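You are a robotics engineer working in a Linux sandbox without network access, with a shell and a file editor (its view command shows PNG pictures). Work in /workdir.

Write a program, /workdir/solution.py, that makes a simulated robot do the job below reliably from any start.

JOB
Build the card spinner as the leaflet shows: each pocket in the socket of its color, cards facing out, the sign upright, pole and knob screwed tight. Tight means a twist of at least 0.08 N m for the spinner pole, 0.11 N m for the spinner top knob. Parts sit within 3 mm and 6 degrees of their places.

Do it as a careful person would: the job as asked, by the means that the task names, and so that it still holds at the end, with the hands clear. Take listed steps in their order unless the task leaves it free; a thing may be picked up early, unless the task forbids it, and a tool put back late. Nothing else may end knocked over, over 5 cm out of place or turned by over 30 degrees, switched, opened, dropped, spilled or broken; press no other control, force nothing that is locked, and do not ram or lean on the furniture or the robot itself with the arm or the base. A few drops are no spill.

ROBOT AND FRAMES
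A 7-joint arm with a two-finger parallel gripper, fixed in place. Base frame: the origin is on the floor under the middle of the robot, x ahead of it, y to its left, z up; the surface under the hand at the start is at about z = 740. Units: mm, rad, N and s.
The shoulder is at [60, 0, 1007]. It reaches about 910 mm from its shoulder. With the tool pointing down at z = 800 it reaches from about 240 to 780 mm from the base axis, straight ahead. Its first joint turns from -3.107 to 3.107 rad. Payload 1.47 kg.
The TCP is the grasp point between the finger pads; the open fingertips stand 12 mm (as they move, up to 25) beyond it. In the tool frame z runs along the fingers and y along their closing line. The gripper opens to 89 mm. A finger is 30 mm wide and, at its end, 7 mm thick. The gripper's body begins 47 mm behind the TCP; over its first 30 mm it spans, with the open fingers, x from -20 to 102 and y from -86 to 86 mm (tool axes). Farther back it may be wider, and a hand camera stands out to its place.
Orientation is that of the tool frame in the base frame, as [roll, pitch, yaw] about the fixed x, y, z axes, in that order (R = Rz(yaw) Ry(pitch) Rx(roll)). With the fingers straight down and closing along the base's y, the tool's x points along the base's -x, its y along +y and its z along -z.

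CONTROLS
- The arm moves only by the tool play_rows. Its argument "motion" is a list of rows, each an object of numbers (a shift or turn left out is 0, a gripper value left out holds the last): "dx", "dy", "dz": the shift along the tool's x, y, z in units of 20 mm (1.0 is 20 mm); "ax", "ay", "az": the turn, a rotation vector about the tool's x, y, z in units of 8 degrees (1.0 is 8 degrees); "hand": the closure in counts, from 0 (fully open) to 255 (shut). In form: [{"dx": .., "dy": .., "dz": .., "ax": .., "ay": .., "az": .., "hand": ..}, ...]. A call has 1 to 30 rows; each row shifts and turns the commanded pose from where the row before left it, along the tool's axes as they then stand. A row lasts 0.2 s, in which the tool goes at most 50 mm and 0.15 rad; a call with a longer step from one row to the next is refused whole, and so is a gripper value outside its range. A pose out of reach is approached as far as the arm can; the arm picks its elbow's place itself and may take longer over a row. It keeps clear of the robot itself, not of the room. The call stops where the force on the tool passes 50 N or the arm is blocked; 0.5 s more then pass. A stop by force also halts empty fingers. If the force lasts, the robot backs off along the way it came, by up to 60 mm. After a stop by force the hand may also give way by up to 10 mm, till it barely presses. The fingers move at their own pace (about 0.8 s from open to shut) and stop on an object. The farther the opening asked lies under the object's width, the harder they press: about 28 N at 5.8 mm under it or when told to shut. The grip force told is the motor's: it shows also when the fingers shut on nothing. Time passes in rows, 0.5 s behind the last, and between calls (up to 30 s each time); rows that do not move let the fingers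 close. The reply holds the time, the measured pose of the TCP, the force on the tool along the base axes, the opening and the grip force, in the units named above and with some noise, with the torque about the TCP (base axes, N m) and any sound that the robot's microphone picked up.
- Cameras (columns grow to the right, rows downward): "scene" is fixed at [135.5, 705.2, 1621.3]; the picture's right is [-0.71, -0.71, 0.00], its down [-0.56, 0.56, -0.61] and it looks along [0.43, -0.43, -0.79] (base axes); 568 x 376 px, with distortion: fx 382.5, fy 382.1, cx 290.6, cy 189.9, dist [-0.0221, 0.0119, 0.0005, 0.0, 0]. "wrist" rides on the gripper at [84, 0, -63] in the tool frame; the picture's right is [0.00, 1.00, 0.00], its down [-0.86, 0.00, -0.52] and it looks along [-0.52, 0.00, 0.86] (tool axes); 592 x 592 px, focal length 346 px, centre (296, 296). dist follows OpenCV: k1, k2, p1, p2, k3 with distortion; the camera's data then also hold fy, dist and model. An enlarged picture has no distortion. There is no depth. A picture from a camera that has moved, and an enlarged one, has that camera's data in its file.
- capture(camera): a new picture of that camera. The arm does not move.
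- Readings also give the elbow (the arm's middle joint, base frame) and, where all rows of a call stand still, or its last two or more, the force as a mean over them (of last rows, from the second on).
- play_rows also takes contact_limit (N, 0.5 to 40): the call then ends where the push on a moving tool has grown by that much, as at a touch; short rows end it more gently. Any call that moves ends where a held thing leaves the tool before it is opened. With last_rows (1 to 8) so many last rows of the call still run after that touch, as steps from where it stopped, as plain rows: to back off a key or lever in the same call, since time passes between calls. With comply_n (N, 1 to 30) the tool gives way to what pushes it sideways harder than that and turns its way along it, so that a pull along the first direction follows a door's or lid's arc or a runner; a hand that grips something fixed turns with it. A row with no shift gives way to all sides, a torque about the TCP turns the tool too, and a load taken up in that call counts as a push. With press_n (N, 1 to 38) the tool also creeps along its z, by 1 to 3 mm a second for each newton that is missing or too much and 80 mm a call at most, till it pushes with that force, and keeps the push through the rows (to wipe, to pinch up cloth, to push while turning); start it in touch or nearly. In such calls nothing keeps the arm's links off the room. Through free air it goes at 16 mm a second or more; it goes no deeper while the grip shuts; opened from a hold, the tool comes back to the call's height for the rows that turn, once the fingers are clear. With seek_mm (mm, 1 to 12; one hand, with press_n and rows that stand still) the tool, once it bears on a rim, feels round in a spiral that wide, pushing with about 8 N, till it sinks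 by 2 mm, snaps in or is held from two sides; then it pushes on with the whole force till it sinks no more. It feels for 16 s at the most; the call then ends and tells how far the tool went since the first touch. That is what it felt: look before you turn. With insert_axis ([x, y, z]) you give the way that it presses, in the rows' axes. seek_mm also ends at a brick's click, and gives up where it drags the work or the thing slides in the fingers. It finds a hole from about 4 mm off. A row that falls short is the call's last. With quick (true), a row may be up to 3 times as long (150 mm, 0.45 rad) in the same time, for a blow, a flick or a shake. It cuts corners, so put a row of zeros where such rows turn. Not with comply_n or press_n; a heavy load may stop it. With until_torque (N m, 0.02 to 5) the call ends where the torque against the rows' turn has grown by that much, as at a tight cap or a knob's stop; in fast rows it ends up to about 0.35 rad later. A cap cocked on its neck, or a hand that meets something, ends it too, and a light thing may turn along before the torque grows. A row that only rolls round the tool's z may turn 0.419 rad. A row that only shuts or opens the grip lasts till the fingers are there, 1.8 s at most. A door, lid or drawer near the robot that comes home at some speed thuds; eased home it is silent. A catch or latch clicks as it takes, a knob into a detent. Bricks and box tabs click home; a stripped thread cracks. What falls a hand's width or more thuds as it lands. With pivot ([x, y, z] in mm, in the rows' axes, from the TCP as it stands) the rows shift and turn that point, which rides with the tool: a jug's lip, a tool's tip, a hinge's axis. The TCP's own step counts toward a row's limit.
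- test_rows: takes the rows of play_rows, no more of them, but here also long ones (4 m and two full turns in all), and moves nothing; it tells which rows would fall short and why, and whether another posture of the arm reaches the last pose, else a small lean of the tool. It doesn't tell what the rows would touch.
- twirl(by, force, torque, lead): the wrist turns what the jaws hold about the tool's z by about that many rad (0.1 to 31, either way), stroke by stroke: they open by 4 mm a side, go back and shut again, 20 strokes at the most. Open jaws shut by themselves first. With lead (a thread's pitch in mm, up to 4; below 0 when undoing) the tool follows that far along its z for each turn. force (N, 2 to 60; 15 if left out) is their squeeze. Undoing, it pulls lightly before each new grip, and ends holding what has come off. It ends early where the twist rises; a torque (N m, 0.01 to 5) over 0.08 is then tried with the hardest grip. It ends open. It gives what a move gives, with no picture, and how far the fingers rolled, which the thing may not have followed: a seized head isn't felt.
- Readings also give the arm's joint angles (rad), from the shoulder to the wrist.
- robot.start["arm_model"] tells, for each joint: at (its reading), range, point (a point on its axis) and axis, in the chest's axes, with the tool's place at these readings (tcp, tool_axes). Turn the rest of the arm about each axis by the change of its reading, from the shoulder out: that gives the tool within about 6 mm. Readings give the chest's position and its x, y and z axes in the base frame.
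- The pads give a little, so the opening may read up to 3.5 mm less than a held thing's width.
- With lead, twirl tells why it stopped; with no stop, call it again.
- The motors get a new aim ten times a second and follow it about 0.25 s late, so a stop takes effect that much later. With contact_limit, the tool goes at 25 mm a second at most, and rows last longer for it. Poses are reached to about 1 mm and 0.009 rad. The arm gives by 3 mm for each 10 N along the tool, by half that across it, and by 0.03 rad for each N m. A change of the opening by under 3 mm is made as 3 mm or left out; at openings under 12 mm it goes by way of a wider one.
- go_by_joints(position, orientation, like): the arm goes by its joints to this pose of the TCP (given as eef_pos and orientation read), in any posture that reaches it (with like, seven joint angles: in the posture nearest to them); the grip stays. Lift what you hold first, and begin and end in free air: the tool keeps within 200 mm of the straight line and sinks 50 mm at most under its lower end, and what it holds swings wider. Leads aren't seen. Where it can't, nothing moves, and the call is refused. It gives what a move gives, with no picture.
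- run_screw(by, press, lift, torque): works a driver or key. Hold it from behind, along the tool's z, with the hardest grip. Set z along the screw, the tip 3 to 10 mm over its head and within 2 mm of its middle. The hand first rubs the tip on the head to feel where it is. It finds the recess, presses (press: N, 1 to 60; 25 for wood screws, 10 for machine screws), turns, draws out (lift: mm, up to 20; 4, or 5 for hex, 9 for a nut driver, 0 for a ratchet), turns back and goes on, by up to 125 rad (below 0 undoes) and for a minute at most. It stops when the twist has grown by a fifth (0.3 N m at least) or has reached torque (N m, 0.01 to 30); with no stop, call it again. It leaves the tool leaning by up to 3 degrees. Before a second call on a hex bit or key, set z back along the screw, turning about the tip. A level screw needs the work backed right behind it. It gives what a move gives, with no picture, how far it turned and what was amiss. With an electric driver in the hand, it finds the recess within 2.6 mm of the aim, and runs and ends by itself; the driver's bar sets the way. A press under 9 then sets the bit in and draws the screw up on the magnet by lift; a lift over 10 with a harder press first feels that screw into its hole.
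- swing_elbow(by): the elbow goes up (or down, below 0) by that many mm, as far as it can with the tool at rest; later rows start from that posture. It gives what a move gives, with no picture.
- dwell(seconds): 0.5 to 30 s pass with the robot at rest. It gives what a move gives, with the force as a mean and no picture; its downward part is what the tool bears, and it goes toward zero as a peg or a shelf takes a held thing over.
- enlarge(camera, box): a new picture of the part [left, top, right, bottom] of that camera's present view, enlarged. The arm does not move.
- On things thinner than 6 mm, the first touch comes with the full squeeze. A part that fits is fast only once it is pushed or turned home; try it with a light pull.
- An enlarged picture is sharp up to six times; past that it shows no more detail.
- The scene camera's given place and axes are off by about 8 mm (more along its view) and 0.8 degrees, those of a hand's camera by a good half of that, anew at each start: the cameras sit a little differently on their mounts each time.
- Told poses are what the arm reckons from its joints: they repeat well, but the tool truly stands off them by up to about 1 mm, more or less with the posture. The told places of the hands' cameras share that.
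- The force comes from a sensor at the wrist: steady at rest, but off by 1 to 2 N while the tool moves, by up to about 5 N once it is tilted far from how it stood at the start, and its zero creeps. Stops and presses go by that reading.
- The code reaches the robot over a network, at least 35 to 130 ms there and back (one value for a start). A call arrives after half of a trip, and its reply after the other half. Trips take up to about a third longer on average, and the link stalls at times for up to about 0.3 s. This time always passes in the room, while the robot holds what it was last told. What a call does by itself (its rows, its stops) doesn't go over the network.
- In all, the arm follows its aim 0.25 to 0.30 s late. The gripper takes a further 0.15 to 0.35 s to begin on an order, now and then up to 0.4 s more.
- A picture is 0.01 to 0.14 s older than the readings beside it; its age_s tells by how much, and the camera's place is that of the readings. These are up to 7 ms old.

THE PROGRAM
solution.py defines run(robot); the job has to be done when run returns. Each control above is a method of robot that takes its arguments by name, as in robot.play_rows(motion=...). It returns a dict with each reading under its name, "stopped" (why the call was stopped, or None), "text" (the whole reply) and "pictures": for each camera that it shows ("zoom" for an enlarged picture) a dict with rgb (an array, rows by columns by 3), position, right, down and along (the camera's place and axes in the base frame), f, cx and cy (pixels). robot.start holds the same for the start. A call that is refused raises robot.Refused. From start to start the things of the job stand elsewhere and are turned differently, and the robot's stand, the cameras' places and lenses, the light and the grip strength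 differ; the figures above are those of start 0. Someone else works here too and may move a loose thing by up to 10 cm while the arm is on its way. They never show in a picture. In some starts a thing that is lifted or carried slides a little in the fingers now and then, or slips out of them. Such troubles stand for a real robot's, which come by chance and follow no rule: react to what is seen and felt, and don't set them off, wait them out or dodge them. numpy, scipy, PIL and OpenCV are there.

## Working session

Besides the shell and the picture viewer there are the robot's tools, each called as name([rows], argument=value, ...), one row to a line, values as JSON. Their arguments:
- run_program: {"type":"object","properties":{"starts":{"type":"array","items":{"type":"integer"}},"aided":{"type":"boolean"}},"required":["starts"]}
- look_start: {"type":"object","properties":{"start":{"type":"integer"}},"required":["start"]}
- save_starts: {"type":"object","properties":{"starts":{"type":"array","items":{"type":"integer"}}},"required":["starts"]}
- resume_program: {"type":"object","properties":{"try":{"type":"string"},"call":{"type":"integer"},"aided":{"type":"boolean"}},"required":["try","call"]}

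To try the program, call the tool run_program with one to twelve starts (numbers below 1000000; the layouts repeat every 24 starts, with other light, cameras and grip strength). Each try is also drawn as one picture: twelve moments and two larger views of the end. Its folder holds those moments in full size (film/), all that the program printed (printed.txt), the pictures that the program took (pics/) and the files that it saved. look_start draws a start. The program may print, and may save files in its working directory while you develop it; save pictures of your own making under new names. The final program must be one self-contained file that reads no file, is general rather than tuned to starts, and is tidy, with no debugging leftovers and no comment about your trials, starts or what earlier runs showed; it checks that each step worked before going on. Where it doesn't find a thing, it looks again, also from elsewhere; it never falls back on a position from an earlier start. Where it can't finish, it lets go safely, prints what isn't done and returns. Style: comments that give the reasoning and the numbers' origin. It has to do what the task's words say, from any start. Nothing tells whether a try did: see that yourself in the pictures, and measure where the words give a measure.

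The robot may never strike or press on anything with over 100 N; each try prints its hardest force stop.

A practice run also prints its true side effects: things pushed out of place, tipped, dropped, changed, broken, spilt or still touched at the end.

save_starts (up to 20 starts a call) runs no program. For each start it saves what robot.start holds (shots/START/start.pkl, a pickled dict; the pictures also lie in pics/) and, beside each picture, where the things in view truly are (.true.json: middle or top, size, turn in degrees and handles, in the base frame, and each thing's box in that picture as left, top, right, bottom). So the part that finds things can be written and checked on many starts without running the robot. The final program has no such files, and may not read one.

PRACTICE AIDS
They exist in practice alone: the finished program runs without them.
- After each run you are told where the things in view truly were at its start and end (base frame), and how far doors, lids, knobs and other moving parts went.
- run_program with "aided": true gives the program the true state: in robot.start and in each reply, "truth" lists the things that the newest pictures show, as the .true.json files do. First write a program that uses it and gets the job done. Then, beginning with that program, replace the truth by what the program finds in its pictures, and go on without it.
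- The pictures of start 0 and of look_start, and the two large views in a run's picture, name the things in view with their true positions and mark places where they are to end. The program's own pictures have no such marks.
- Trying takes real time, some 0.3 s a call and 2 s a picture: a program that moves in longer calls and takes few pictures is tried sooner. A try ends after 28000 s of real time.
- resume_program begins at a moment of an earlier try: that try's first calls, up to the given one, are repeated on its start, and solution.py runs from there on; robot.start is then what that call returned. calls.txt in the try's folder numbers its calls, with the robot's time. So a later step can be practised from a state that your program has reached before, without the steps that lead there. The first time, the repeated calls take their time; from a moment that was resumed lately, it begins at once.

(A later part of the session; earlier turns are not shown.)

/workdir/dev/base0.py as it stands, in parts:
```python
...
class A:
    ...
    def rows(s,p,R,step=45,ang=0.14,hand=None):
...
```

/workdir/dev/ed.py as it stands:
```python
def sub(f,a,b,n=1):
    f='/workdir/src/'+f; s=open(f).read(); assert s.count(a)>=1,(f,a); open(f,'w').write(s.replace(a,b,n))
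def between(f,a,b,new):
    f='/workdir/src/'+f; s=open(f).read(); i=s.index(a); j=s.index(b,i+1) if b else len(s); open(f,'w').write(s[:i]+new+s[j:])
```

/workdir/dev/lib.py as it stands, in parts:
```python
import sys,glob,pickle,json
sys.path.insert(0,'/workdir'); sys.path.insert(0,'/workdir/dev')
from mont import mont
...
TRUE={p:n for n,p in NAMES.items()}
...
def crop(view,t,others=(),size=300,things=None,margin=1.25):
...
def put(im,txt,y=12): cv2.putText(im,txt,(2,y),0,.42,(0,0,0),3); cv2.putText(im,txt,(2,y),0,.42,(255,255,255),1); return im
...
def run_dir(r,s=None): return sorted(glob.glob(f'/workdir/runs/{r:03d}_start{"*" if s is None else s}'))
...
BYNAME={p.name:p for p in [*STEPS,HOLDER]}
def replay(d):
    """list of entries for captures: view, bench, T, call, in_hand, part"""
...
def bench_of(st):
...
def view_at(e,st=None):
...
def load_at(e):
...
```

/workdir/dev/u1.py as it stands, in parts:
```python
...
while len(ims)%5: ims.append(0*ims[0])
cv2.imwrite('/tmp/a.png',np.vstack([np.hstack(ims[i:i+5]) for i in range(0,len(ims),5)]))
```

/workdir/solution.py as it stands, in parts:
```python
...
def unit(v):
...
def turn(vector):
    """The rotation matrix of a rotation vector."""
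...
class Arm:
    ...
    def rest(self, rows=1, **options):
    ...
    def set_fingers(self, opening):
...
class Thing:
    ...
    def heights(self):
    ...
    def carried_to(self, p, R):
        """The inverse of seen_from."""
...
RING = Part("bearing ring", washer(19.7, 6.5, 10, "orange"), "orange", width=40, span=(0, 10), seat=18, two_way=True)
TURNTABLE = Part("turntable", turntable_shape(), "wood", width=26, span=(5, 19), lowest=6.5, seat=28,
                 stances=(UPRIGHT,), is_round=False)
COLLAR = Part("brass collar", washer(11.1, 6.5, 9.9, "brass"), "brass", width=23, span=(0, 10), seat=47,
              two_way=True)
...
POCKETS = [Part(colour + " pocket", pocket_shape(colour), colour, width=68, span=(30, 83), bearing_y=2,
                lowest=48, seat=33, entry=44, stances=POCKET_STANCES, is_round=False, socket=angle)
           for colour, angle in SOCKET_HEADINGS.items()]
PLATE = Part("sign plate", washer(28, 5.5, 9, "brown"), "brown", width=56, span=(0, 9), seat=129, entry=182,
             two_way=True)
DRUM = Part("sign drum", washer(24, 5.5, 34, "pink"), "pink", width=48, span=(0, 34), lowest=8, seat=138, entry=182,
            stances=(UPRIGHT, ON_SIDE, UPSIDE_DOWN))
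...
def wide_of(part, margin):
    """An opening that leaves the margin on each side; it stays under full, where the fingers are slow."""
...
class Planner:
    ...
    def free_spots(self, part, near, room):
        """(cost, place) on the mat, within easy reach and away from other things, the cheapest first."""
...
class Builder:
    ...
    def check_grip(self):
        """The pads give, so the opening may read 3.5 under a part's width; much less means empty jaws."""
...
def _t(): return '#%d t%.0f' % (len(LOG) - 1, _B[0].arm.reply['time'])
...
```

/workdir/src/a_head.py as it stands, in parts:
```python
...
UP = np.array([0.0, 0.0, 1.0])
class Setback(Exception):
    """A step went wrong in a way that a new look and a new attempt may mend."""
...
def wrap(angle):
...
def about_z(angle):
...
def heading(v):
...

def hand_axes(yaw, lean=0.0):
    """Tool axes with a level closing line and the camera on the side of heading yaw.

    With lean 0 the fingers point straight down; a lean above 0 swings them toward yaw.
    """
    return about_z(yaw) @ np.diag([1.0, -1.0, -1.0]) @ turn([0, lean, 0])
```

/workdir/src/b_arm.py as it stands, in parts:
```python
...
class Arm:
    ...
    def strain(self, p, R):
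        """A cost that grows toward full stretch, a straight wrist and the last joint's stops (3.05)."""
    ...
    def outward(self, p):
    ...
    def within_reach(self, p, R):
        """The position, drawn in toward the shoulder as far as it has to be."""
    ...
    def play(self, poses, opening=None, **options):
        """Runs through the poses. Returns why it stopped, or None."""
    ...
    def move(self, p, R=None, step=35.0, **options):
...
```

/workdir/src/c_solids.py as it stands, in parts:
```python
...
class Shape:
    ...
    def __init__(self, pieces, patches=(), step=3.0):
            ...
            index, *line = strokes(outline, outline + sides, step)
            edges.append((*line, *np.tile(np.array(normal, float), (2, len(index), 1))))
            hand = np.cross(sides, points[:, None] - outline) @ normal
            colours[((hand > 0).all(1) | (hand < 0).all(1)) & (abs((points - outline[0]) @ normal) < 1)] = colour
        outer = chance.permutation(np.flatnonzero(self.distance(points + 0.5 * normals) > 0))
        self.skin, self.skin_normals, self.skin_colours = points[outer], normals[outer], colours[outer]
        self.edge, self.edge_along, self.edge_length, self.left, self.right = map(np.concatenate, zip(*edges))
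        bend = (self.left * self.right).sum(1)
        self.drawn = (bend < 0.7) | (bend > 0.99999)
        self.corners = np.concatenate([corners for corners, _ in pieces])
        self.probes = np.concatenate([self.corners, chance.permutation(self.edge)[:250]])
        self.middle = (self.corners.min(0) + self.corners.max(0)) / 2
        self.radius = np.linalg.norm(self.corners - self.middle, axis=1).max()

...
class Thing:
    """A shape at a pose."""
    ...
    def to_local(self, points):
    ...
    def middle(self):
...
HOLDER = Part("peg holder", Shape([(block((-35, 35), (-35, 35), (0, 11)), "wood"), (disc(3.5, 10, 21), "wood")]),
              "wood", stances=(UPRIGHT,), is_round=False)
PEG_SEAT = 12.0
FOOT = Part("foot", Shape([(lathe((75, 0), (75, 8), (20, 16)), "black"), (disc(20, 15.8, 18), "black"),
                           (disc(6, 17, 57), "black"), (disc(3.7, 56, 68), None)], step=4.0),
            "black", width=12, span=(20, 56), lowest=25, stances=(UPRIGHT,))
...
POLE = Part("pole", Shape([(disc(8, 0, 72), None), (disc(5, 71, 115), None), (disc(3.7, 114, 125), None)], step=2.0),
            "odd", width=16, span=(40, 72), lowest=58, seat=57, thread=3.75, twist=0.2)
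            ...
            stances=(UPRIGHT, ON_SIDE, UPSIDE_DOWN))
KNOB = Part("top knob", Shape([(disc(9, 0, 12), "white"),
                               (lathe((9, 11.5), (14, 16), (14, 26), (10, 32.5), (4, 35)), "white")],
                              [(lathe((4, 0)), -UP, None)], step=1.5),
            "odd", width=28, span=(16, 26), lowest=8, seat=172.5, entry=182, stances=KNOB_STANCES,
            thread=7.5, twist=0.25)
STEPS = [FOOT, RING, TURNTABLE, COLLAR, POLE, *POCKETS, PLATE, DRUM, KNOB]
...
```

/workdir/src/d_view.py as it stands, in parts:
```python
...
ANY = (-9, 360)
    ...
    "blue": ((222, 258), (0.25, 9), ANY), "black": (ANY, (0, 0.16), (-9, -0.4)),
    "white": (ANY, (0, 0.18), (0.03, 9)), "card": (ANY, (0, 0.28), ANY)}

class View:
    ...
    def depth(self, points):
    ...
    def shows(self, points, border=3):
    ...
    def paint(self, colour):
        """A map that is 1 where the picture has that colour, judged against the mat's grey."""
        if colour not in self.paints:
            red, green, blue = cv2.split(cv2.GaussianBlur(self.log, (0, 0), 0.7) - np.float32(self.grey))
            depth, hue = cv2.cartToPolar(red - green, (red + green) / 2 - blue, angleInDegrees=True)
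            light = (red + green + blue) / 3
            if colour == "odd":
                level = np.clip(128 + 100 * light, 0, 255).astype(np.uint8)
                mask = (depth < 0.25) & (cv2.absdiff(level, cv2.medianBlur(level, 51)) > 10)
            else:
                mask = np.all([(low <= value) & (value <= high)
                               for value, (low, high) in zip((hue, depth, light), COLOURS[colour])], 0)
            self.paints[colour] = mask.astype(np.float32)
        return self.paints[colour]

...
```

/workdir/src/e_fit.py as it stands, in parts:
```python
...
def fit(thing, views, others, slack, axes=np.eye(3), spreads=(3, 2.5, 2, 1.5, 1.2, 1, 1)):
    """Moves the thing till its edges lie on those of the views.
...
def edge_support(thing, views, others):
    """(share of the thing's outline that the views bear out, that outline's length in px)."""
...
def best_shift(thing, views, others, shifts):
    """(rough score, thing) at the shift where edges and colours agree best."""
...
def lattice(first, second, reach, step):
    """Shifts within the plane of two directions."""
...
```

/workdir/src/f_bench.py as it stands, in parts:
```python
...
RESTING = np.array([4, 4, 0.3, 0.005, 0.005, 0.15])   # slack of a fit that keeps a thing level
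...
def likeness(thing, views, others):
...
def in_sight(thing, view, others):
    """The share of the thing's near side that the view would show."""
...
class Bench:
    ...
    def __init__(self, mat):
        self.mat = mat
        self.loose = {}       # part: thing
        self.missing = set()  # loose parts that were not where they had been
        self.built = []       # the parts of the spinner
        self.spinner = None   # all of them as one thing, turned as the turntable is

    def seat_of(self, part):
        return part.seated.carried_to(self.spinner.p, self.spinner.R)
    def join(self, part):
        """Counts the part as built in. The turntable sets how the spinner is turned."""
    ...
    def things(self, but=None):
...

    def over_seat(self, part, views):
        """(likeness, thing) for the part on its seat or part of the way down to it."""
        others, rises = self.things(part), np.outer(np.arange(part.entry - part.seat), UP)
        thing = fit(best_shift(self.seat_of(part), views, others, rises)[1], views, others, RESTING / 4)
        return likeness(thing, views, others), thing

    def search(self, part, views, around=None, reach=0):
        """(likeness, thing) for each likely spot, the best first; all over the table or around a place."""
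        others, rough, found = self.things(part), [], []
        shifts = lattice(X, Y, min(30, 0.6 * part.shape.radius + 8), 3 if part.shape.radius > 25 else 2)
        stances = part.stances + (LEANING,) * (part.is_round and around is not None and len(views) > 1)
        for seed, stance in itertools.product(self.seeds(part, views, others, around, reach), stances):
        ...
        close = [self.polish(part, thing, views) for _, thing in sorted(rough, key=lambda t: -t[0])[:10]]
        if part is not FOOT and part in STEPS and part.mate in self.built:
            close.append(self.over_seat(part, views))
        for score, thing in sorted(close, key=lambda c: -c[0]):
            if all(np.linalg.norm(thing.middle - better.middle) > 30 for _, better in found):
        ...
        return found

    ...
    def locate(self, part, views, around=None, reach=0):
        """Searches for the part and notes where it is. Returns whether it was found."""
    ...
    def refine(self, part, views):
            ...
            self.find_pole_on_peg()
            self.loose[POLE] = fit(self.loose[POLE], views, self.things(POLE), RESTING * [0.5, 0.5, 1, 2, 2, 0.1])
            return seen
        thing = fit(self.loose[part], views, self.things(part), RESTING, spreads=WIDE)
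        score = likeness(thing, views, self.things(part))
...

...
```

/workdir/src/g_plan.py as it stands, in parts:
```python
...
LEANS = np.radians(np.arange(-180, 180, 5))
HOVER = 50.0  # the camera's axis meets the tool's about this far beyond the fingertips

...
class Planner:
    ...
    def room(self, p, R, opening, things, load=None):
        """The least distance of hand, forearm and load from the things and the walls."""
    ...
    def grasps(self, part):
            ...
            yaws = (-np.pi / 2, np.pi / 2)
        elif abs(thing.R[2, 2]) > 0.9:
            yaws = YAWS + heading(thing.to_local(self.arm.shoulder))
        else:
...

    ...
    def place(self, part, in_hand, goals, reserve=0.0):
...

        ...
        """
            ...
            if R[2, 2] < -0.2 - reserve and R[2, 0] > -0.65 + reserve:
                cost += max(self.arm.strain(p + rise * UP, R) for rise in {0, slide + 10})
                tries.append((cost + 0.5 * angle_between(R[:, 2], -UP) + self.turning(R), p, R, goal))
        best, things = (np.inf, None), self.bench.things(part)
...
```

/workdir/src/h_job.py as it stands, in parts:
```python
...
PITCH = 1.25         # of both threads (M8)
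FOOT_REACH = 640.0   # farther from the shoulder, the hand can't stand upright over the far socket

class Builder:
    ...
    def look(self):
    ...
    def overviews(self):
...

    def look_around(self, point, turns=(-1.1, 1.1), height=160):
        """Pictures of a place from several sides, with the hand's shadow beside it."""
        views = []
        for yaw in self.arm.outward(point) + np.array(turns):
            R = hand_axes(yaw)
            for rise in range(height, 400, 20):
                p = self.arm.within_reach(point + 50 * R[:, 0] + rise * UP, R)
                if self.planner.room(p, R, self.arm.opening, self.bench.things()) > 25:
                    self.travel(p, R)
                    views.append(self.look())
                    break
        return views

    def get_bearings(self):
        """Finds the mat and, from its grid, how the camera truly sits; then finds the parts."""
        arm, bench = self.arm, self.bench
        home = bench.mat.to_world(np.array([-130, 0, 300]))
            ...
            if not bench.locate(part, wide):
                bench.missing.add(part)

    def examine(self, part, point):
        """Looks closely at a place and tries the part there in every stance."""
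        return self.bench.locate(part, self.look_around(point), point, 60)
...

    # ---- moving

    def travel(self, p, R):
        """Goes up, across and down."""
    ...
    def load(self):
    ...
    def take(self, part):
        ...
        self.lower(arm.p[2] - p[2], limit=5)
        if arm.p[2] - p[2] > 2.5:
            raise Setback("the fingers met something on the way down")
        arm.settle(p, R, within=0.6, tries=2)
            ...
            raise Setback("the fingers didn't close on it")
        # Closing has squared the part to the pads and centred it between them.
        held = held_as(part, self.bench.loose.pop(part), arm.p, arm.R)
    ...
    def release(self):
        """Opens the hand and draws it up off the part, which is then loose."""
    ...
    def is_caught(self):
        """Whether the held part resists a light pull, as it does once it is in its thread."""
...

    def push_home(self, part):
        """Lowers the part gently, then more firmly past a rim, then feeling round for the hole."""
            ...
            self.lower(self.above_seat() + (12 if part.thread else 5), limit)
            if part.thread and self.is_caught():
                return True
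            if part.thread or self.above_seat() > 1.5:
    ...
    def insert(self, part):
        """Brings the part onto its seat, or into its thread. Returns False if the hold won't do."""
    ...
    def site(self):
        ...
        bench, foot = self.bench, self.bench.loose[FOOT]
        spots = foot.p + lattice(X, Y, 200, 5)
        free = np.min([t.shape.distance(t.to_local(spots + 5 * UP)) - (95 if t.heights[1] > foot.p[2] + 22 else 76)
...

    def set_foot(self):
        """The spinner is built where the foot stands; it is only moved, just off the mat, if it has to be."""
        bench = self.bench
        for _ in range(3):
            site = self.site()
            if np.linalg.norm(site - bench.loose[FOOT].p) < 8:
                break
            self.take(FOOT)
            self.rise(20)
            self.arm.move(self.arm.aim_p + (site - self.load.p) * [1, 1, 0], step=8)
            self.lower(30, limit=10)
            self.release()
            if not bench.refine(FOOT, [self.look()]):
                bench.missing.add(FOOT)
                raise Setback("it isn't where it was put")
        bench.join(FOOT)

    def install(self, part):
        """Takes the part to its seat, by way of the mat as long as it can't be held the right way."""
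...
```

```bash
cd /workdir/dev && grep -h "refine pole" ../runs/01[345]_*/out.txt | awk '{print $4}' | sort -n | tr '\n' ' '; cat > /tmp/e4.py <<'E'
import sys; sys.path.insert(0,'/workdir/dev')
from ed import *
sub('a_head.py','''def hand_axes(''','''def orbit(p, R, centre, angle):
    """Poses, about 0.1 rad apart, on the way round the upright axis through the centre."""
    turns = [about_z(a) for a in np.linspace(0, angle, int(abs(angle) / 0.1) + 2)[1:]]
    return [(centre + turned @ (p - centre), turned @ R) for turned in turns]


def hand_axes(''')
sub('g_plan.py','HOVER = 50.0  #','FIRST_TURN = -0.6  # clockwise; enough for a thread to catch\nHOVER = 50.0       #')
sub('g_plan.py','''                cost += max(self.arm.strain(p + rise * UP, R) for rise in {0, slide + 10})
''','''                poses = [(p, R), (p + (slide + 10) * UP, R)]
                if slide and part.thread:
                    poses.append(orbit(p, R, goal.p, FIRST_TURN)[-1])
                cost += max(self.arm.strain(*pose) for pose in poses)
''')
sub('g_plan.py','''        elif abs(thing.R[2, 2]) > 0.9:
''','''        elif part is FOOT:
            # It is drawn toward the robot, and a pad's face does that better than its friction.
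            yaws = heading(thing.to_local(self.arm.shoulder)) + np.radians([-105, -90, -75, 75, 90, 105])
        elif abs(thing.R[2, 2]) > 0.9:
''')
sub('h_job.py','''    def push_home(self''','''    def start_thread(self):
        """Turns the part about its own axis under a light push, and back again unless it has caught."""
        arm = self.arm
        arm.play(orbit(arm.aim_p, arm.aim_R, self.load.p, FIRST_TURN), press_n=4, insert_axis=(-arm.R[2]).tolist())
        if self.is_caught():
            return True
        arm.play(orbit(arm.aim_p, arm.aim_R, self.load.p, -FIRST_TURN))
        return False

    def push_home(self''')
sub('h_job.py','if part.thread and self.is_caught():\n                return True','if part.thread and self.start_thread():\n                return True')
sub('h_job.py','FOOT_REACH = 640.0 ','FOOT_REACH = 662.0 ')
sub('h_job.py','lattice(X, Y, 200, 5)','lattice(X, Y, 150, 2)')
between('h_job.py','    def set_foot','    def install','''    def set_foot(self):
        """The spinner is built where the foot stands, if it can be. At 16 N the foot is slid, not lifted."""
        bench = self.bench
        for _ in range(3):
            site = self.site()
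            if np.linalg.norm(site - bench.loose[FOOT].p) < 8:
                break
            self.take(FOOT)
            self.arm.move(self.arm.aim_p + (site - self.load.p) * [1, 1, 0], step=4, contact_limit=25)
            self.release()
            if not self.examine(FOOT, bench.loose[FOOT].middle):
                bench.missing.add(FOOT)
                raise Setback("it isn't where it was put")
        bench.join(FOOT)

''')
between('h_job.py','    def look_around','    def get_bearings','''    def look_around(self, point, turns=(-1.1, 1.1), height=160):
        """Pictures of a place from several sides, as far as there is room, with the hand's shadow beside it."""
        views, yaws = [], []
        for wanted in self.arm.outward(point) + np.array(turns):
            for aside, rise in itertools.product((0, 0.5, -0.5, 1, -1), range(height, height + 150, 20)):
                R = hand_axes(wanted + aside)
                p = self.arm.within_reach(point + 50 * R[:, 0] + rise * UP, R)
                if (all(abs(wrap(wanted + aside - yaw)) > 0.9 for yaw in yaws)
                        and self.planner.room(p, R, self.arm.opening, self.bench.things()) > 25):
                    self.travel(p, R)
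                    views.append(self.look())
                    yaws.append(wanted + aside)
                    break
        return views

''')
sub('h_job.py','''                bench.missing.add(part)

    def examine''','''                bench.missing.add(part)
        bench.first_views, bench.first_places = wide, dict(bench.loose)

    def examine''')
sub('f_bench.py','''turned as the turntable is
''','''turned as the turntable is
        self.first_views, self.first_places = [], {}
''')
between('f_bench.py','    def over_seat','    def search(self','''    def on_studs(self, part, views):
        """(likeness, thing) for the part on or over its seat, and for the pole on its peg.

        These places are hardly matched by chance, so they get a bonus.
        """
        others, found = self.things(part), []
        if part in STEPS[1:] and part.mate in self.built:
            rises = np.outer(np.arange(part.entry - part.seat), UP)
            found.append(best_shift(self.seat_of(part), views, others, rises)[1])
        if part is POLE and HOLDER in self.loose:
            found.append(Thing(POLE.shape, self.loose[HOLDER].p + PEG_SEAT * UP))
        found = [fit(thing, views, others, RESTING * [0.3, 0.3, 0.3, 2, 2, 0.2]) for thing in found]
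        return [(likeness(thing, views, others) + 0.12, thing) for thing in found]

    def doubt(self, part, thing):
        """Edges that were there while the part still stood elsewhere belong to something else."""
        if part not in self.first_places or np.linalg.norm(self.first_places[part].middle - thing.middle) < 40:
            return 0
        share, length = edge_support(thing, self.first_views, self.first_places.values())
        return max(share * length / (length + 40) - 0.3, 0)

''')
sub('f_bench.py','''        if part is not FOOT and part in STEPS and part.mate in self.built:
            close.append(self.over_seat(part, views))
''','''        close = [(score - self.doubt(part, thing), thing) for score, thing in close] + self.on_studs(part, views)
''')
sub('f_bench.py','''            self.loose[POLE] = fit(self.loose[POLE], views, self.things(POLE), RESTING * [0.5, 0.5, 1, 2, 2, 0.1])
            return seen
''','''            self.loose[POLE] = fit(self.loose[POLE], views, self.things(POLE), RESTING * [0.5, 0.5, 1, 2, 2, 0.1])
            return seen and likeness(self.loose[POLE], views, self.things(POLE)) > 0.6
''')
sub('h_job.py','''        if arm.p[2] - p[2] > 2.5:
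            raise''','''        self.bench.missing.add(part)  # till the fingers prove the pictures right
        if arm.p[2] - p[2] > 2.5:
            raise''')
sub('h_job.py','''        # Closing has squared''','''        self.bench.missing.discard(part)
        # Closing has squared''')
E
python3 /tmp/e4.py && cd /workdir && ./mk.sh && python3 -c "import solution"; cd dev; cat > f1.py <<'E'
# replay searches: f1.py run start part calls...
from lib import *
d=run_dir(int(sys.argv[1]),int(sys.argv[2]))[0]; part=BYNAME[sys.argv[3]]; R=replay(d)
first=[e for e in R if e['st'] and e['st']['tint'] is not None][0]['st']
fv=[view_at(e,first) for e in R[1:4]]
for grp in sys.argv[4:]:
    last,n=map(int,grp.split(':')); E=[e for e in R if e['call']<=last][-n:]
    b=bench_of(E[-1]['st']); b.first_views,b.first_places=fv,bench_of(first).loose; b.loose.pop(part,None)
    vs=[view_at(e) for e in E]; c=E[-1]['T'][TRUE[part]]
    print(grp,c['centre'],c['tilt'],[('%.2f'%s,'d%.2f'%b.doubt(part,t),t.middle.round(),int(np.degrees(t.tilt))) for s,t in b.search(part,vs)[:3]])
E
python3 f1.py 15 104 pole 157:3 167:2 203:3 216:3 307:2;  python3 f1.py 14 93 "top knob" 535:3 550:1 576:3
```

```text
0.57 0.61 0.75 0.78 0.80 0.81 0.81 0.82 0.83 0.86 0.86 0.89 0.89 0.90 0.90 0.91 0.91 0.92 0.92 0.93 0.93 0.93 0.94 0.94 0.94 0.94 0.94 0.94 0.95 0.95 0.95 0.96 0.96 0.97 0.98 0.98 0.98 0.99 1.00 1.00 1.01 1.01 1.01 1.01 1.03 1.04 1924 solution.py
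157:3 [500.0, -160.0, 824.0] 0 [('1.09', 'd0.00', array([ 499., -161.,  824.]), 0), ('0.68', 'd0.00', array([521., 167., 869.]), 0), ('0.65', 'd0.00', array([353., 553., 748.]), 89)]
167:2 [500.0, -160.0, 824.0] 0 [('0.67', 'd0.00', array([393., 256., 803.]), 0), ('0.66', 'd0.00', array([547., -37., 757.]), 89), ('0.63', 'd0.00', array([475., 238., 757.]), 89)]
203:3 [500.0, -160.0, 824.0] 0 [('1.18', 'd0.00', array([ 499., -160.,  824.]), 0), ('0.69', 'd0.00', array([869.,  82., 748.]), 90), ('0.66', 'd0.00', array([866.,  25., 748.]), 89)]
216:3 [500.0, -160.0, 824.0] 0 [('1.20', 'd0.00', array([ 500., -160.,  824.]), 0), ('0.89', 'd0.00', array([ 513., -218.,  812.]), 0), ('0.75', 'd0.08', array([878., 283., 748.]), 89)]
307:2 [500.0, -160.0, 824.0] 0 [('0.91', 'd0.00', array([382.,   4., 803.]), 0), ('0.90', 'd0.00', array([818.,  82., 757.]), 90), ('0.67', 'd0.00', array([792., 661., 748.]), 89)]
535:3 [643.0, 144.0, 946.0] 0 [('0.77', 'd0.00', array([420., 575., 753.]), 72), ('0.77', 'd0.00', array([ 421., -259.,  753.]), 72), ('0.47', 'd0.00', array([680., 154., 948.]), 0)]
550:1 [643.0, 144.0, 946.0] 0 [('0.79', 'd0.00', array([ 431., -259.,  757.]), 0), ('0.60', 'd0.00', array([ 557., -175.,  763.]), 89), ('0.37', 'd0.00', array([680., 154., 939.]), 0)]
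576:3 [643.0, 144.0, 946.0] 0 [('0.80', 'd0.00', array([839., 157., 753.]), 72), ('0.75', 'd0.00', array([ 445., -248.,  762.]), 70), ('0.74', 'd0.00', array([769., 675., 754.]), 89)]
```

```bash
cd /workdir/dev && python3 - <<'E'
from lib import *
d=run_dir(15,104)[0]; part=POLE; R=replay(d)
first=[e for e in R if e['st'] and e['st']['tint'] is not None][0]['st']
fv=[view_at(e,first) for e in R[1:4]]; rows=[]
for last,n,ks in ((307,2,(0,1)),(216,3,(1,))):
    E=[e for e in R if e['call']<=last][-n:]
    b=bench_of(E[-1]['st']); b.first_views,b.first_places=fv,bench_of(first).loose; b.loose.pop(part,None)
    vs=[view_at(e) for e in E]; f=b.search(part,vs)
    for k in ks:
        t=f[k][1]; print([np.round(edge_support(t,[v],b.things(part)),2) for v in vs], edge_support(t,fv,b.first_places.values()))
        rows.append(np.hstack([crop(v,t,b.things(part),size=280) if v.shows(t.middle[None],-100)[0] else np.zeros((280,280,3),np.uint8) for v in (vs+fv[1:2]+fv[:1])[:4]]))
cv2.imwrite('/tmp/a.png',np.vstack(rows))
S=[]
for s in (97,99,101,119):
  for e in replay(run_dir(15,s)[0]):
    st=e['st']
    if st and 'pole' in st['built'] and st['tint'] is not None:
        b=bench_of(st); v=view_at(e); t=Thing(POLE.shape,b.loose[HOLDER].p+12*UP)
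        if v.shows(t.middle[None])[0] and v.depth(t.middle)<300: S.append(likeness(fit(t,[v],b.things(),RESTING * [0.5, 0.5, 1, 2, 2, 0.1]),[v],b.things()))
print(np.sort(S))
E
```

```text
[array([0., 0.]), array([ 0.85, 68.97])] (np.float64(0.1997282862833217), np.float64(345.2270190264487))
[array([  0.71, 418.79]), array([  0.61, 404.73])] (np.float64(0.14398124586673547), np.float64(572.091140789874))
[array([0., 0.]), array([0., 0.]), array([  0.74, 129.55])] (np.float64(0.0841665751175962), np.float64(191.89218876514553))
[0.25 0.29 0.33 0.34 0.37 0.37 0.37 0.39 0.4  0.4  0.41 0.41 0.42 0.44 0.44 0.44 0.45 0.45 0.46 0.52 0.55]
```

View /tmp/a.png

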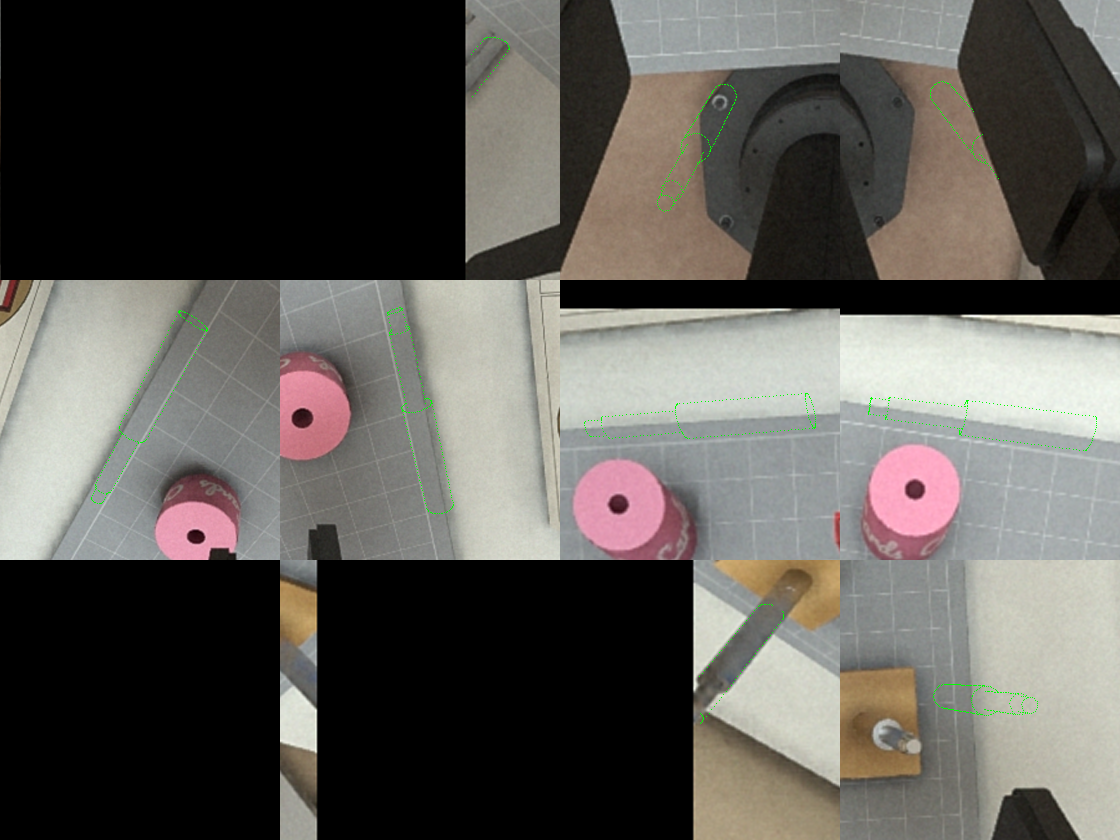

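```bash
cd /workdir/dev && cat > /tmp/e5.py <<'E'
import sys; sys.path.insert(0,'/workdir/dev')
from ed import *
between('f_bench.py','    def doubt','    def search(self','')
sub('f_bench.py','''        close = [(score - self.doubt(part, thing), thing) for score, thing in close] + self.on_studs(part, views)
        for score, thing in sorted(close, key=lambda c: -c[0]):
            if all(np.linalg.norm(thing.middle - better.middle) > 30 for _, better in found):
''','''        for score, thing in sorted(close + self.on_studs(part, views), key=lambda c: -c[0]):
            # A sliver at a picture's border matches anything.
            if (any(in_sight(thing, view, others) > 0.35 for view in views)
                    and all(np.linalg.norm(thing.middle - better.middle) > 30 for _, better in found)):
''')
sub('f_bench.py','''        self.first_views, self.first_places = [], {}
''','')
sub('h_job.py','''        bench.first_views, bench.first_places = wide, dict(bench.loose)
''','')
sub('f_bench.py','return seen and likeness(self.loose[POLE], views, self.things(POLE)) > 0.6','return seen')
between('h_job.py','    def examine','    # ---- moving','''    def examine(self, part, point, views=()):
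        """Looks closely at a place and tries the part there in every stance."""
        return self.bench.locate(part, [*views, *self.look_around(point)], point, 60)

    def find(self, part):
        """Looks for a part all over the table, and then from more sides where it may be hidden."""
        bench = self.bench
        last = bench.loose.pop(part, None)
        bench.missing.discard(part)
        wide = self.overviews()
        for score, thing in bench.search(part, wide)[:3]:
            if score > 0.6 and self.examine(part, thing.middle, wide):
                return True
        for thing in filter(None, (last, bench.spinner)):
            if bench.locate(part, wide + self.look_around(thing.middle, (-2.2, 0, 2.2), 200), thing.middle, 220):
                return True
        return False

''')
E
python3 /tmp/e5.py; python3 - <<'E'
from lib import *
c=[]
for r,s in ((14,52),(14,72),(15,101),(15,119)):
  k=0
  for e in replay(run_dir(r,s)[0]):
    st=e['st']
    if not st or st['tint'] is None: continue
    b=bench_of(st); t=load_at(e) if st['part']=='top knob' else b.loose.get(KNOB) or (b.seat_of(KNOB) if KNOB in b.built else None)
    if t is None or len(b.built)<11: continue
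    v=view_at(e)
    if v.shows(t.middle[None])[0] and v.depth(t.middle)<200:
        t=fit(t,[v],b.things(KNOB),RESTING/2)
        c.append(put(crop(v,t,b.things(KNOB),size=240,margin=1.1),'%d #%d %.2f t%d'%(s,e['call'],likeness(t,[v],b.things(KNOB)),np.degrees(t.tilt))))
print(len(c)); c=c[:10]+c[14::3][:10]
while len(c)%5: c.append(0*c[0])
cv2.imwrite('/tmp/a.png',np.vstack([np.hstack(c[i:i+5]) for i in range(0,len(c),5)]))
E
```

```text
38
```

View /tmp/a.png

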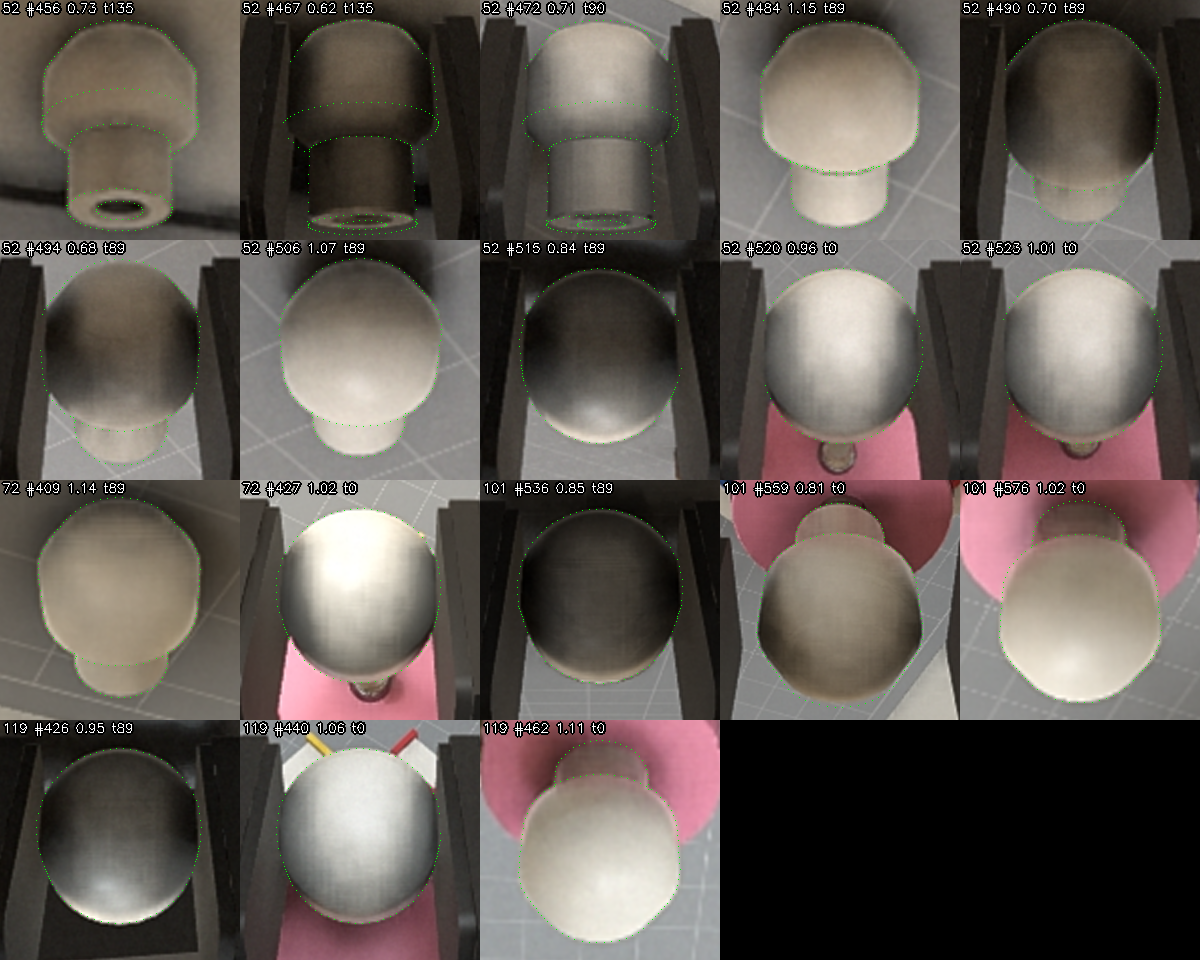

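```bash
cd /workdir/dev && cat > /tmp/e6.py <<'E'
import sys; sys.path.insert(0,'/workdir/dev')
from ed import *
sub('d_view.py','''    "white": (ANY, (0, 0.18), (0.03, 9)), "card": (ANY, (0, 0.28), ANY)}''','''    "pale": (ANY, (0, 0.28), ANY)}''')
sub('d_view.py','''            self.paints[colour] = mask.astype(np.float32)''','''            # White in shade can't be told from the mat, so it proves less than a colour does.
            self.paints[colour] = mask.astype(np.float32) * (0.75 if colour == "pale" else 1)''')
sub('c_solids.py','"card")','"pale")',9)
sub('c_solids.py','"white")','"pale")',9)
sub('c_solids.py','(bend < 0.7)','(bend < 0.6)')
E
python3 /tmp/e6.py; grep -n '"card"\|"white"' ../src/*.py; cat > k1.py <<'E'
from lib import *
part=BYNAME[sys.argv[2]]
for d in sum([run_dir(int(r)) for r in sys.argv[1].split(',')],[]):
    R=replay(d); first=[e for e in R if e['st'] and e['st']['tint'] is not None][0]['st']
    fv=[view_at(e,first) for e in R[1:4]]; b=bench_of(first); b.loose.pop(part,None); b.built=[]; b.spinner=None
    c=R[4]['T'].get(TRUE[part]); f=b.search(part,fv)
    print(d[-8:],c and c['tilt'],[('%.2f'%s,int(np.linalg.norm(t.middle-c['centre'])),int(np.degrees(t.tilt))) for s,t in f[:3]])
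E
python3 k1.py 14,15 "top knob"; sed -i 's/b.first_views,b.first_places=fv,bench_of(first).loose; //; s/,.d%.2f.%b.doubt(part,t)//' f1.py; python3 f1.py 14 52 "top knob" 408:1 419:3 424:1 437:2 448:2; python3 f1.py 14 93 "top knob" 535:3 550:1 576:3
```

```text
_start52 134 [('0.96', 3, 135), ('0.77', 213, 135), ('0.68', 251, 0)]
_start72 90 [('1.02', 0, 89), ('0.78', 307, 72)]
_start74 90 [('1.09', 0, 89), ('0.80', 95, 0), ('0.79', 250, 0)]
_start93 90 [('1.12', 1, 89), ('0.77', 597, 0), ('0.76', 450, 0)]
start101 90 [('1.05', 0, 89), ('0.77', 398, 72)]
start103 90 [('1.07', 0, 89), ('0.80', 56, 6), ('0.77', 172, 72)]
start104 90 [('1.06', 0, 90), ('0.81', 328, 73), ('0.80', 386, 135)]
start107 90 [('1.13', 1, 90), ('0.84', 105, 72)]
start117 90 [('1.13', 0, 90), ('0.83', 455, 0), ('0.77', 275, 0)]
start119 90 [('1.07', 0, 90), ('0.75', 119, 0), ('0.65', 150, 0)]
_start97 90 [('1.11', 0, 89), ('0.75', 225, 73)]
_start99 90 [('1.14', 0, 90), ('0.82', 121, 72), ('0.82', 294, 72)]
408:1 [525.0, -111.0, 756.0] 134 [('1.13', array([ 525., -110.,  757.]), 135), ('0.63', array([ 421., -102.,  757.]), 0)]
419:3 [525.0, -111.0, 756.0] 134 [('0.94', array([ 523., -111.,  757.]), 135), ('0.82', array([819., 443., 753.]), 72), ('0.70', array([342.,  95., 757.]), 0)]
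424:1 [525.0, -111.0, 756.0] 134 [('1.08', array([ 525., -110.,  757.]), 135), ('0.73', array([356., -21., 753.]), 90), ('0.67', array([ 396., -106.,  757.]), 134)]
437:2 [525.0, -111.0, 756.0] 134 [('0.82', array([650., 376., 762.]), 89), ('0.81', array([598., 561., 762.]), 89)]
448:2 [525.0, -111.0, 756.0] 134 [('1.01', array([ 524., -111.,  757.]), 134), ('0.96', array([349.,  16., 764.]), 70)]
535:3 [643.0, 144.0, 946.0] 0 [('0.79', array([ 399., -232.,  753.]), 73), ('0.76', array([420., 561., 753.]), 73), ('0.73', array([840., 156., 753.]), 72)]
550:1 [643.0, 144.0, 946.0] 0 [('0.81', array([ 507., -222.,  763.]), 90), ('0.77', array([ 408., -118.,  763.]), 90), ('0.75', array([ 407., -188.,  766.]), 135)]
576:3 [643.0, 144.0, 946.0] 0 [('0.75', array([839., 157., 753.]), 73), ('0.65', array([768., 674., 754.]), 89), ('0.63', array([ 445., -248.,  762.]), 70)]
```

```bash
cd /workdir && sed -i 's/(0.75 if colour == "pale"/(0.65 if colour == "pale"/' src/d_view.py && cat > dev/drop.py <<'E'

# ---- development only: lets chosen parts fall, to practise the recovery
_rng = None; _TODO = None
_take = Builder.take
def _take_and_drop(s, part):
    global _rng, _TODO
    _take(s, part)
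    if _rng is None:
        key = int(abs(s.bench.mat.p[0] * 1000)) ; _rng = np.random.default_rng(key)
        _TODO = _CHOOSE(_rng); print('  will drop', [p.name for p in _TODO])
    if part in _TODO:
        _TODO.remove(part); a = s.arm
        s.rise(110 if part.socket is not None or part is POLE else 60)
        spot = s.planner.free_spots(part, s.load.middle, 130)[0][1]
        for _ in range(50):
            R = turn(unit(_rng.normal(size=3) * [1, 1, 0]) * _rng.uniform(0.6, 1.1) * (0.3 if part is TURNTABLE else 1)) @ hand_axes(a.outward(spot) + _rng.uniform(-2, 2))
            t = s.in_hand.carried_to(spot, R); p = spot + (spot - t.middle) * [1, 1, 0] + (spot[2] + _rng.uniform(60, 110) - t.heights[0]) * UP
            if a.strain(p, R) < 2 and s.planner.room(p, R, 85, s.bench.things(part)) > 20: break
        s.travel(p, R)
        a.set_fingers(wide_of(part, 8)); a.rest(3); a.set_fingers(0); a.rest()
        print('  DROPPED', part.name, _t()); s.check_grip()
Builder.take = _take_and_drop
def _CHOOSE(r): return [POLE, POCKETS[0], POCKETS[2], DRUM] + [[RING, KNOB], [COLLAR, PLATE]][r.integers(2)]
E
cat mk.sh; ./mk.sh dev/drop.py; tail -30 solution.py | head -8; python3 -c "import solution"
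```

```text
#!/bin/bash
cd /workdir; cat src/*.py > solution.py; [ "$1" = final ] || cat dev/tail.py "$@" >> solution.py; python3 -c "exec(compile(open('solution.py').read(),'solution.py','exec'))" && wc -l solution.py
1941 solution.py
        lines = open('out.txt').read().strip().split('\n')
        for l in [l for l in lines[:-1] if (l[:1].isalpha() and not l.startswith(('mat ', 'search'))) or 'leant' in l][:8] + lines[-1:]: print(l[:120])
        print('calls', len(LOG), 'real %.0f cpu %.0f' % (_time.time() - t, _time.process_time() - c))
def _seated(s, r, pre, p, v):
    seen = fit(s.seat_of(p), v, s.things(p), RESTING / 3)
    print('  seated', r, '%.2f' % likeness(seen, v, s.things(p)), 'len %.0f' % edge_support(seen, v, s.things(p))[1], 'off', seen.middle - s.seat_of(p).middle)
_hook(Bench, 'is_seated', _seated)
```

run_program(starts=[141,131,129,130], aided=true)

```text
start 141: the program ran to its end; ended at 1035 s after 722 calls; force stops 0; side effects: none; picture: runs/016_start141/film.png
truly, at the start (base frame, mm): spinner foot middle [749.0, 166.0, 783.0], turned -84.0 degrees; bearing ring middle [449.0, 224.0, 754.0], turned -168.0 degrees; spinner turntable middle [704.0, 382.0, 758.0], turned 115.0 degrees; brass collar middle [420.0, 506.0, 754.0], turned -30.0 degrees; red card pocket middle [709.0, -46.0, 791.0], turned -90.0 degrees; yellow card pocket middle [599.0, 8.0, 791.0], turned -90.0 degrees; green card pocket middle [710.0, -161.0, 791.0], turned -90.0 degrees; blue card pocket middle [600.0, -107.0, 791.0], turned -90.0 degrees; sign plate middle [529.0, 181.0, 753.0], turned 58.0 degrees; sign drum middle [674.0, 31.0, 766.0], turned 178.0 degrees; spinner pole middle [505.0, -167.0, 824.0], turned -90.0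 degrees; spinner top knob middle [652.0, -206.0, 763.0], turned -148.0 degrees; pole peg holder middle [505.0, -167.0, 760.0], turned -90.0 degrees
truly, at the end (base frame, mm): spinner foot middle [707.0, 157.0, 783.0], turned -85.0 degrees; spinner turntable middle [707.0, 157.0, 786.0], turned 131.0 degrees; brass collar middle [706.0, 157.0, 801.0], turned -159.0 degrees; red card pocket middle [709.0, -46.0, 791.0], turned -90.0 degrees; yellow card pocket middle [599.0, 8.0, 791.0], turned -90.0 degrees; green card pocket middle [710.0, -161.0, 791.0], turned -90.0 degrees; blue card pocket middle [600.0, -107.0, 791.0], turned -90.0 degrees; sign plate middle [529.0, 181.0, 753.0], turned 58.0 degrees; sign drum middle [674.0, 31.0, 766.0], turned 178.0 degrees; spinner pole middle [454.0, 48.0, 757.0], turned 29.0 degrees; spinner top knob middle [652.0, -206.0, 763.0], turned -148.0 degrees; grey project mat middle [612.0, 158.0, 744.0], turned -90.0 degrees; card spinner leaflet middle [976.0, 76.0, 873.0], turned -91.0 degrees
brass collar: it slipped out of the fingers
brass collar: it slipped out of the fingers
pole: it slipped out of the fingers
pole: it isn't to be seen
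pole: it isn't to be seen
pole: it isn't to be seen
pole: it isn't to be seen
pole: it isn't to be seen
Not done: pole, yellow pocket, green pocket, blue pocket, red pocket, sign plate, sign drum, top knob
calls 723 real 884 cpu 186

start 131: the program ran to its end; ended at 546 s after 383 calls; force stops 0; side effects: none; picture: runs/016_start131/film.png
truly, at the start (base frame, mm): spinner foot middle [646.0, 246.0, 783.0], turned -15.0 degrees; bearing ring middle [334.0, 66.0, 754.0], turned 12.0 degrees; spinner turntable middle [553.0, 521.0, 758.0], turned 99.0 degrees; brass collar middle [556.0, 395.0, 754.0], turned -131.0 degrees; red card pocket middle [618.0, 17.0, 791.0], turned -89.0 degrees; yellow card pocket middle [507.0, 71.0, 791.0], turned -89.0 degrees; green card pocket middle [619.0, -98.0, 791.0], turned -89.0 degrees; blue card pocket middle [509.0, -44.0, 791.0], turned -89.0 degrees; sign plate middle [392.0, 345.0, 753.0], turned 20.0 degrees; sign drum middle [542.0, -190.0, 763.0], turned -150.0 degrees; spinner pole middle [414.0, -106.0, 824.0], turned -89.0 degrees; spinner top knob middle [384.0, 219.0, 763.0], turned -100.0 degrees; grey project mat middle [521.0, 221.0, 744.0], turned -89.0 degrees; pole peg holder middle [414.0, -106.0, 760.0], turned -89.0 degrees; card spinner leaflet middle [865.0, 238.0, 873.0], turned -93.0 degrees
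truly, at the end (base frame, mm): spinner foot middle [646.0, 246.0, 783.0], turned -15.0 degrees; spinner turntable middle [646.0, 246.0, 786.0], turned 68.0 degrees; brass collar middle [647.0, 247.0, 801.0], turned -58.0 degrees; red card pocket middle [618.0, 17.0, 791.0], turned -89.0 degrees; yellow card pocket middle [507.0, 71.0, 791.0], turned -89.0 degrees; green card pocket middle [619.0, -98.0, 791.0], turned -89.0 degrees; blue card pocket middle [509.0, -44.0, 791.0], turned -89.0 degrees; sign plate middle [392.0, 345.0, 753.0], turned 20.0 degrees; sign drum middle [542.0, -190.0, 763.0], turned -150.0 degrees; spinner pole middle [377.0, 192.0, 773.0], turned -54.0 degrees; spinner top knob middle [387.0, 219.0, 763.0], turned -14.0 degrees; pole peg holder middle [414.0, -106.0, 760.0], turned -89.0 degrees
brass collar: it slipped out of the fingers
pole: it slipped out of the fingers
pole: it isn't to be seen
pole: no free way
pole: no free way
pole: no free way
pole: no free way
Not done: pole, yellow pocket, green pocket, blue pocket, red pocket, sign plate, sign drum, top knob
calls 381 real 480 cpu 122

start 129: the program ran to its end; ended at 292 s after 201 calls; force stops 0; side effects: none; picture: runs/016_start129/film.png
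truly, at the start (base frame, mm): spinner foot middle [571.0, 151.0, 783.0], turned -89.0 degrees; bearing ring middle [455.0, 197.0, 754.0], turned 49.0 degrees; spinner turntable middle [606.0, 424.0, 758.0], turned -169.0 degrees; brass collar middle [382.0, 181.0, 754.0], turned -79.0 degrees; red card pocket middle [668.0, -53.0, 791.0], turned -89.0 degrees; yellow card pocket middle [558.0, 1.0, 791.0], turned -89.0 degrees; green card pocket middle [669.0, -168.0, 791.0], turned -89.0 degrees; blue card pocket middle [559.0, -114.0, 791.0], turned -89.0 degrees; sign plate middle [427.0, 395.0, 753.0], turned 94.0 degrees; sign drum middle [411.0, -87.0, 766.0], turned -95.0 degrees; spinner pole middle [465.0, -175.0, 824.0], turned -89.0 degrees; spinner top knob middle [411.0, 17.0, 763.0], turned -150.0 degrees; pole peg holder middle [465.0, -175.0, 760.0], turned -89.0 degrees
truly, at the end (base frame, mm): spinner foot middle [571.0, 151.0, 783.0], turned -89.0 degrees; spinner turntable middle [571.0, 151.0, 786.0], turned 152.0 degrees; brass collar middle [484.0, 163.0, 760.0], turned 135.0 degrees; red card pocket middle [668.0, -53.0, 791.0], turned -89.0 degrees; green card pocket middle [669.0, -168.0, 791.0], turned -89.0 degrees; blue card pocket middle [559.0, -114.0, 791.0], turned -89.0 degrees; sign plate middle [427.0, 395.0, 753.0], turned 94.0 degrees; sign drum middle [411.0, -87.0, 766.0], turned -95.0 degrees; spinner pole middle [465.0, -175.0, 824.0], turned -89.0 degrees; spinner top knob middle [411.0, 17.0, 763.0], turned -150.0 degrees; grey project mat middle [571.0, 151.0, 744.0], turned -89.0 degrees; pole peg holder middle [465.0, -175.0, 760.0], turned -89.0 degrees
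brass collar: it slipped out of the fingers
brass collar: no grasp is free
brass collar: no grasp is free
brass collar: no grasp is free
brass collar: no grasp is free
brass collar: no grasp is free
Not done: brass collar, pole, yellow pocket, green pocket, blue pocket, red pocket, sign plate, sign drum, top knob
calls 202 real 275 cpu 72

start 130: the program ran to its end; ended at 721 s after 515 calls; force stops 0; side effects: none; picture: runs/016_start130/film.png
truly, at the start (base frame, mm): spinner foot middle [625.0, 254.0, 783.0], turned 66.0 degrees; bearing ring middle [444.0, 316.0, 754.0], turned 54.0 degrees; spinner turntable middle [691.0, 521.0, 758.0], turned 128.0 degrees; brass collar middle [427.0, 400.0, 754.0], turned -1.0 degrees; red card pocket middle [727.0, 25.0, 791.0], turned -90.0 degrees; yellow card pocket middle [617.0, 80.0, 791.0], turned -90.0 degrees; green card pocket middle [727.0, -90.0, 791.0], turned -90.0 degrees; blue card pocket middle [617.0, -35.0, 791.0], turned -90.0 degrees; sign plate middle [512.0, 440.0, 753.0], turned 93.0 degrees; sign drum middle [775.0, 293.0, 766.0], turned -133.0 degrees; spinner pole middle [522.0, -95.0, 824.0], turned -90.0 degrees; spinner top knob middle [450.0, 66.0, 763.0], turned 152.0 degrees
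truly, at the end (base frame, mm): spinner foot middle [625.0, 254.0, 783.0], turned 66.0 degrees; spinner turntable middle [625.0, 254.0, 786.0], turned 159.0 degrees; brass collar middle [625.0, 254.0, 801.0], turned -12.0 degrees; red card pocket middle [727.0, 25.0, 791.0], turned -90.0 degrees; yellow card pocket middle [617.0, 80.0, 791.0], turned -90.0 degrees; green card pocket middle [727.0, -90.0, 791.0], turned -90.0 degrees; blue card pocket middle [617.0, -35.0, 791.0], turned -90.0 degrees; sign plate middle [512.0, 440.0, 753.0], turned 93.0 degrees; sign drum middle [775.0, 293.0, 766.0], turned -133.0 degrees; spinner pole middle [511.0, 184.0, 757.0], turned 5.0 degrees; spinner top knob middle [450.0, 66.0, 763.0], turned 152.0 degrees; grey project mat middle [632.0, 230.0, 744.0], turned -90.0 degrees; card spinner leaflet middle [974.0, 185.0, 873.0], turned -90.0 degrees
brass collar: it slipped out of the fingers
pole: it slipped out of the fingers
pole: it isn't to be seen
pole: it isn't to be seen
pole: it isn't to be seen
pole: it isn't to be seen
pole: it isn't to be seen
Not done: pole, yellow pocket, green pocket, blue pocket, red pocket, sign plate, sign drum, top knob
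calls 516 real 633 cpu 172
```

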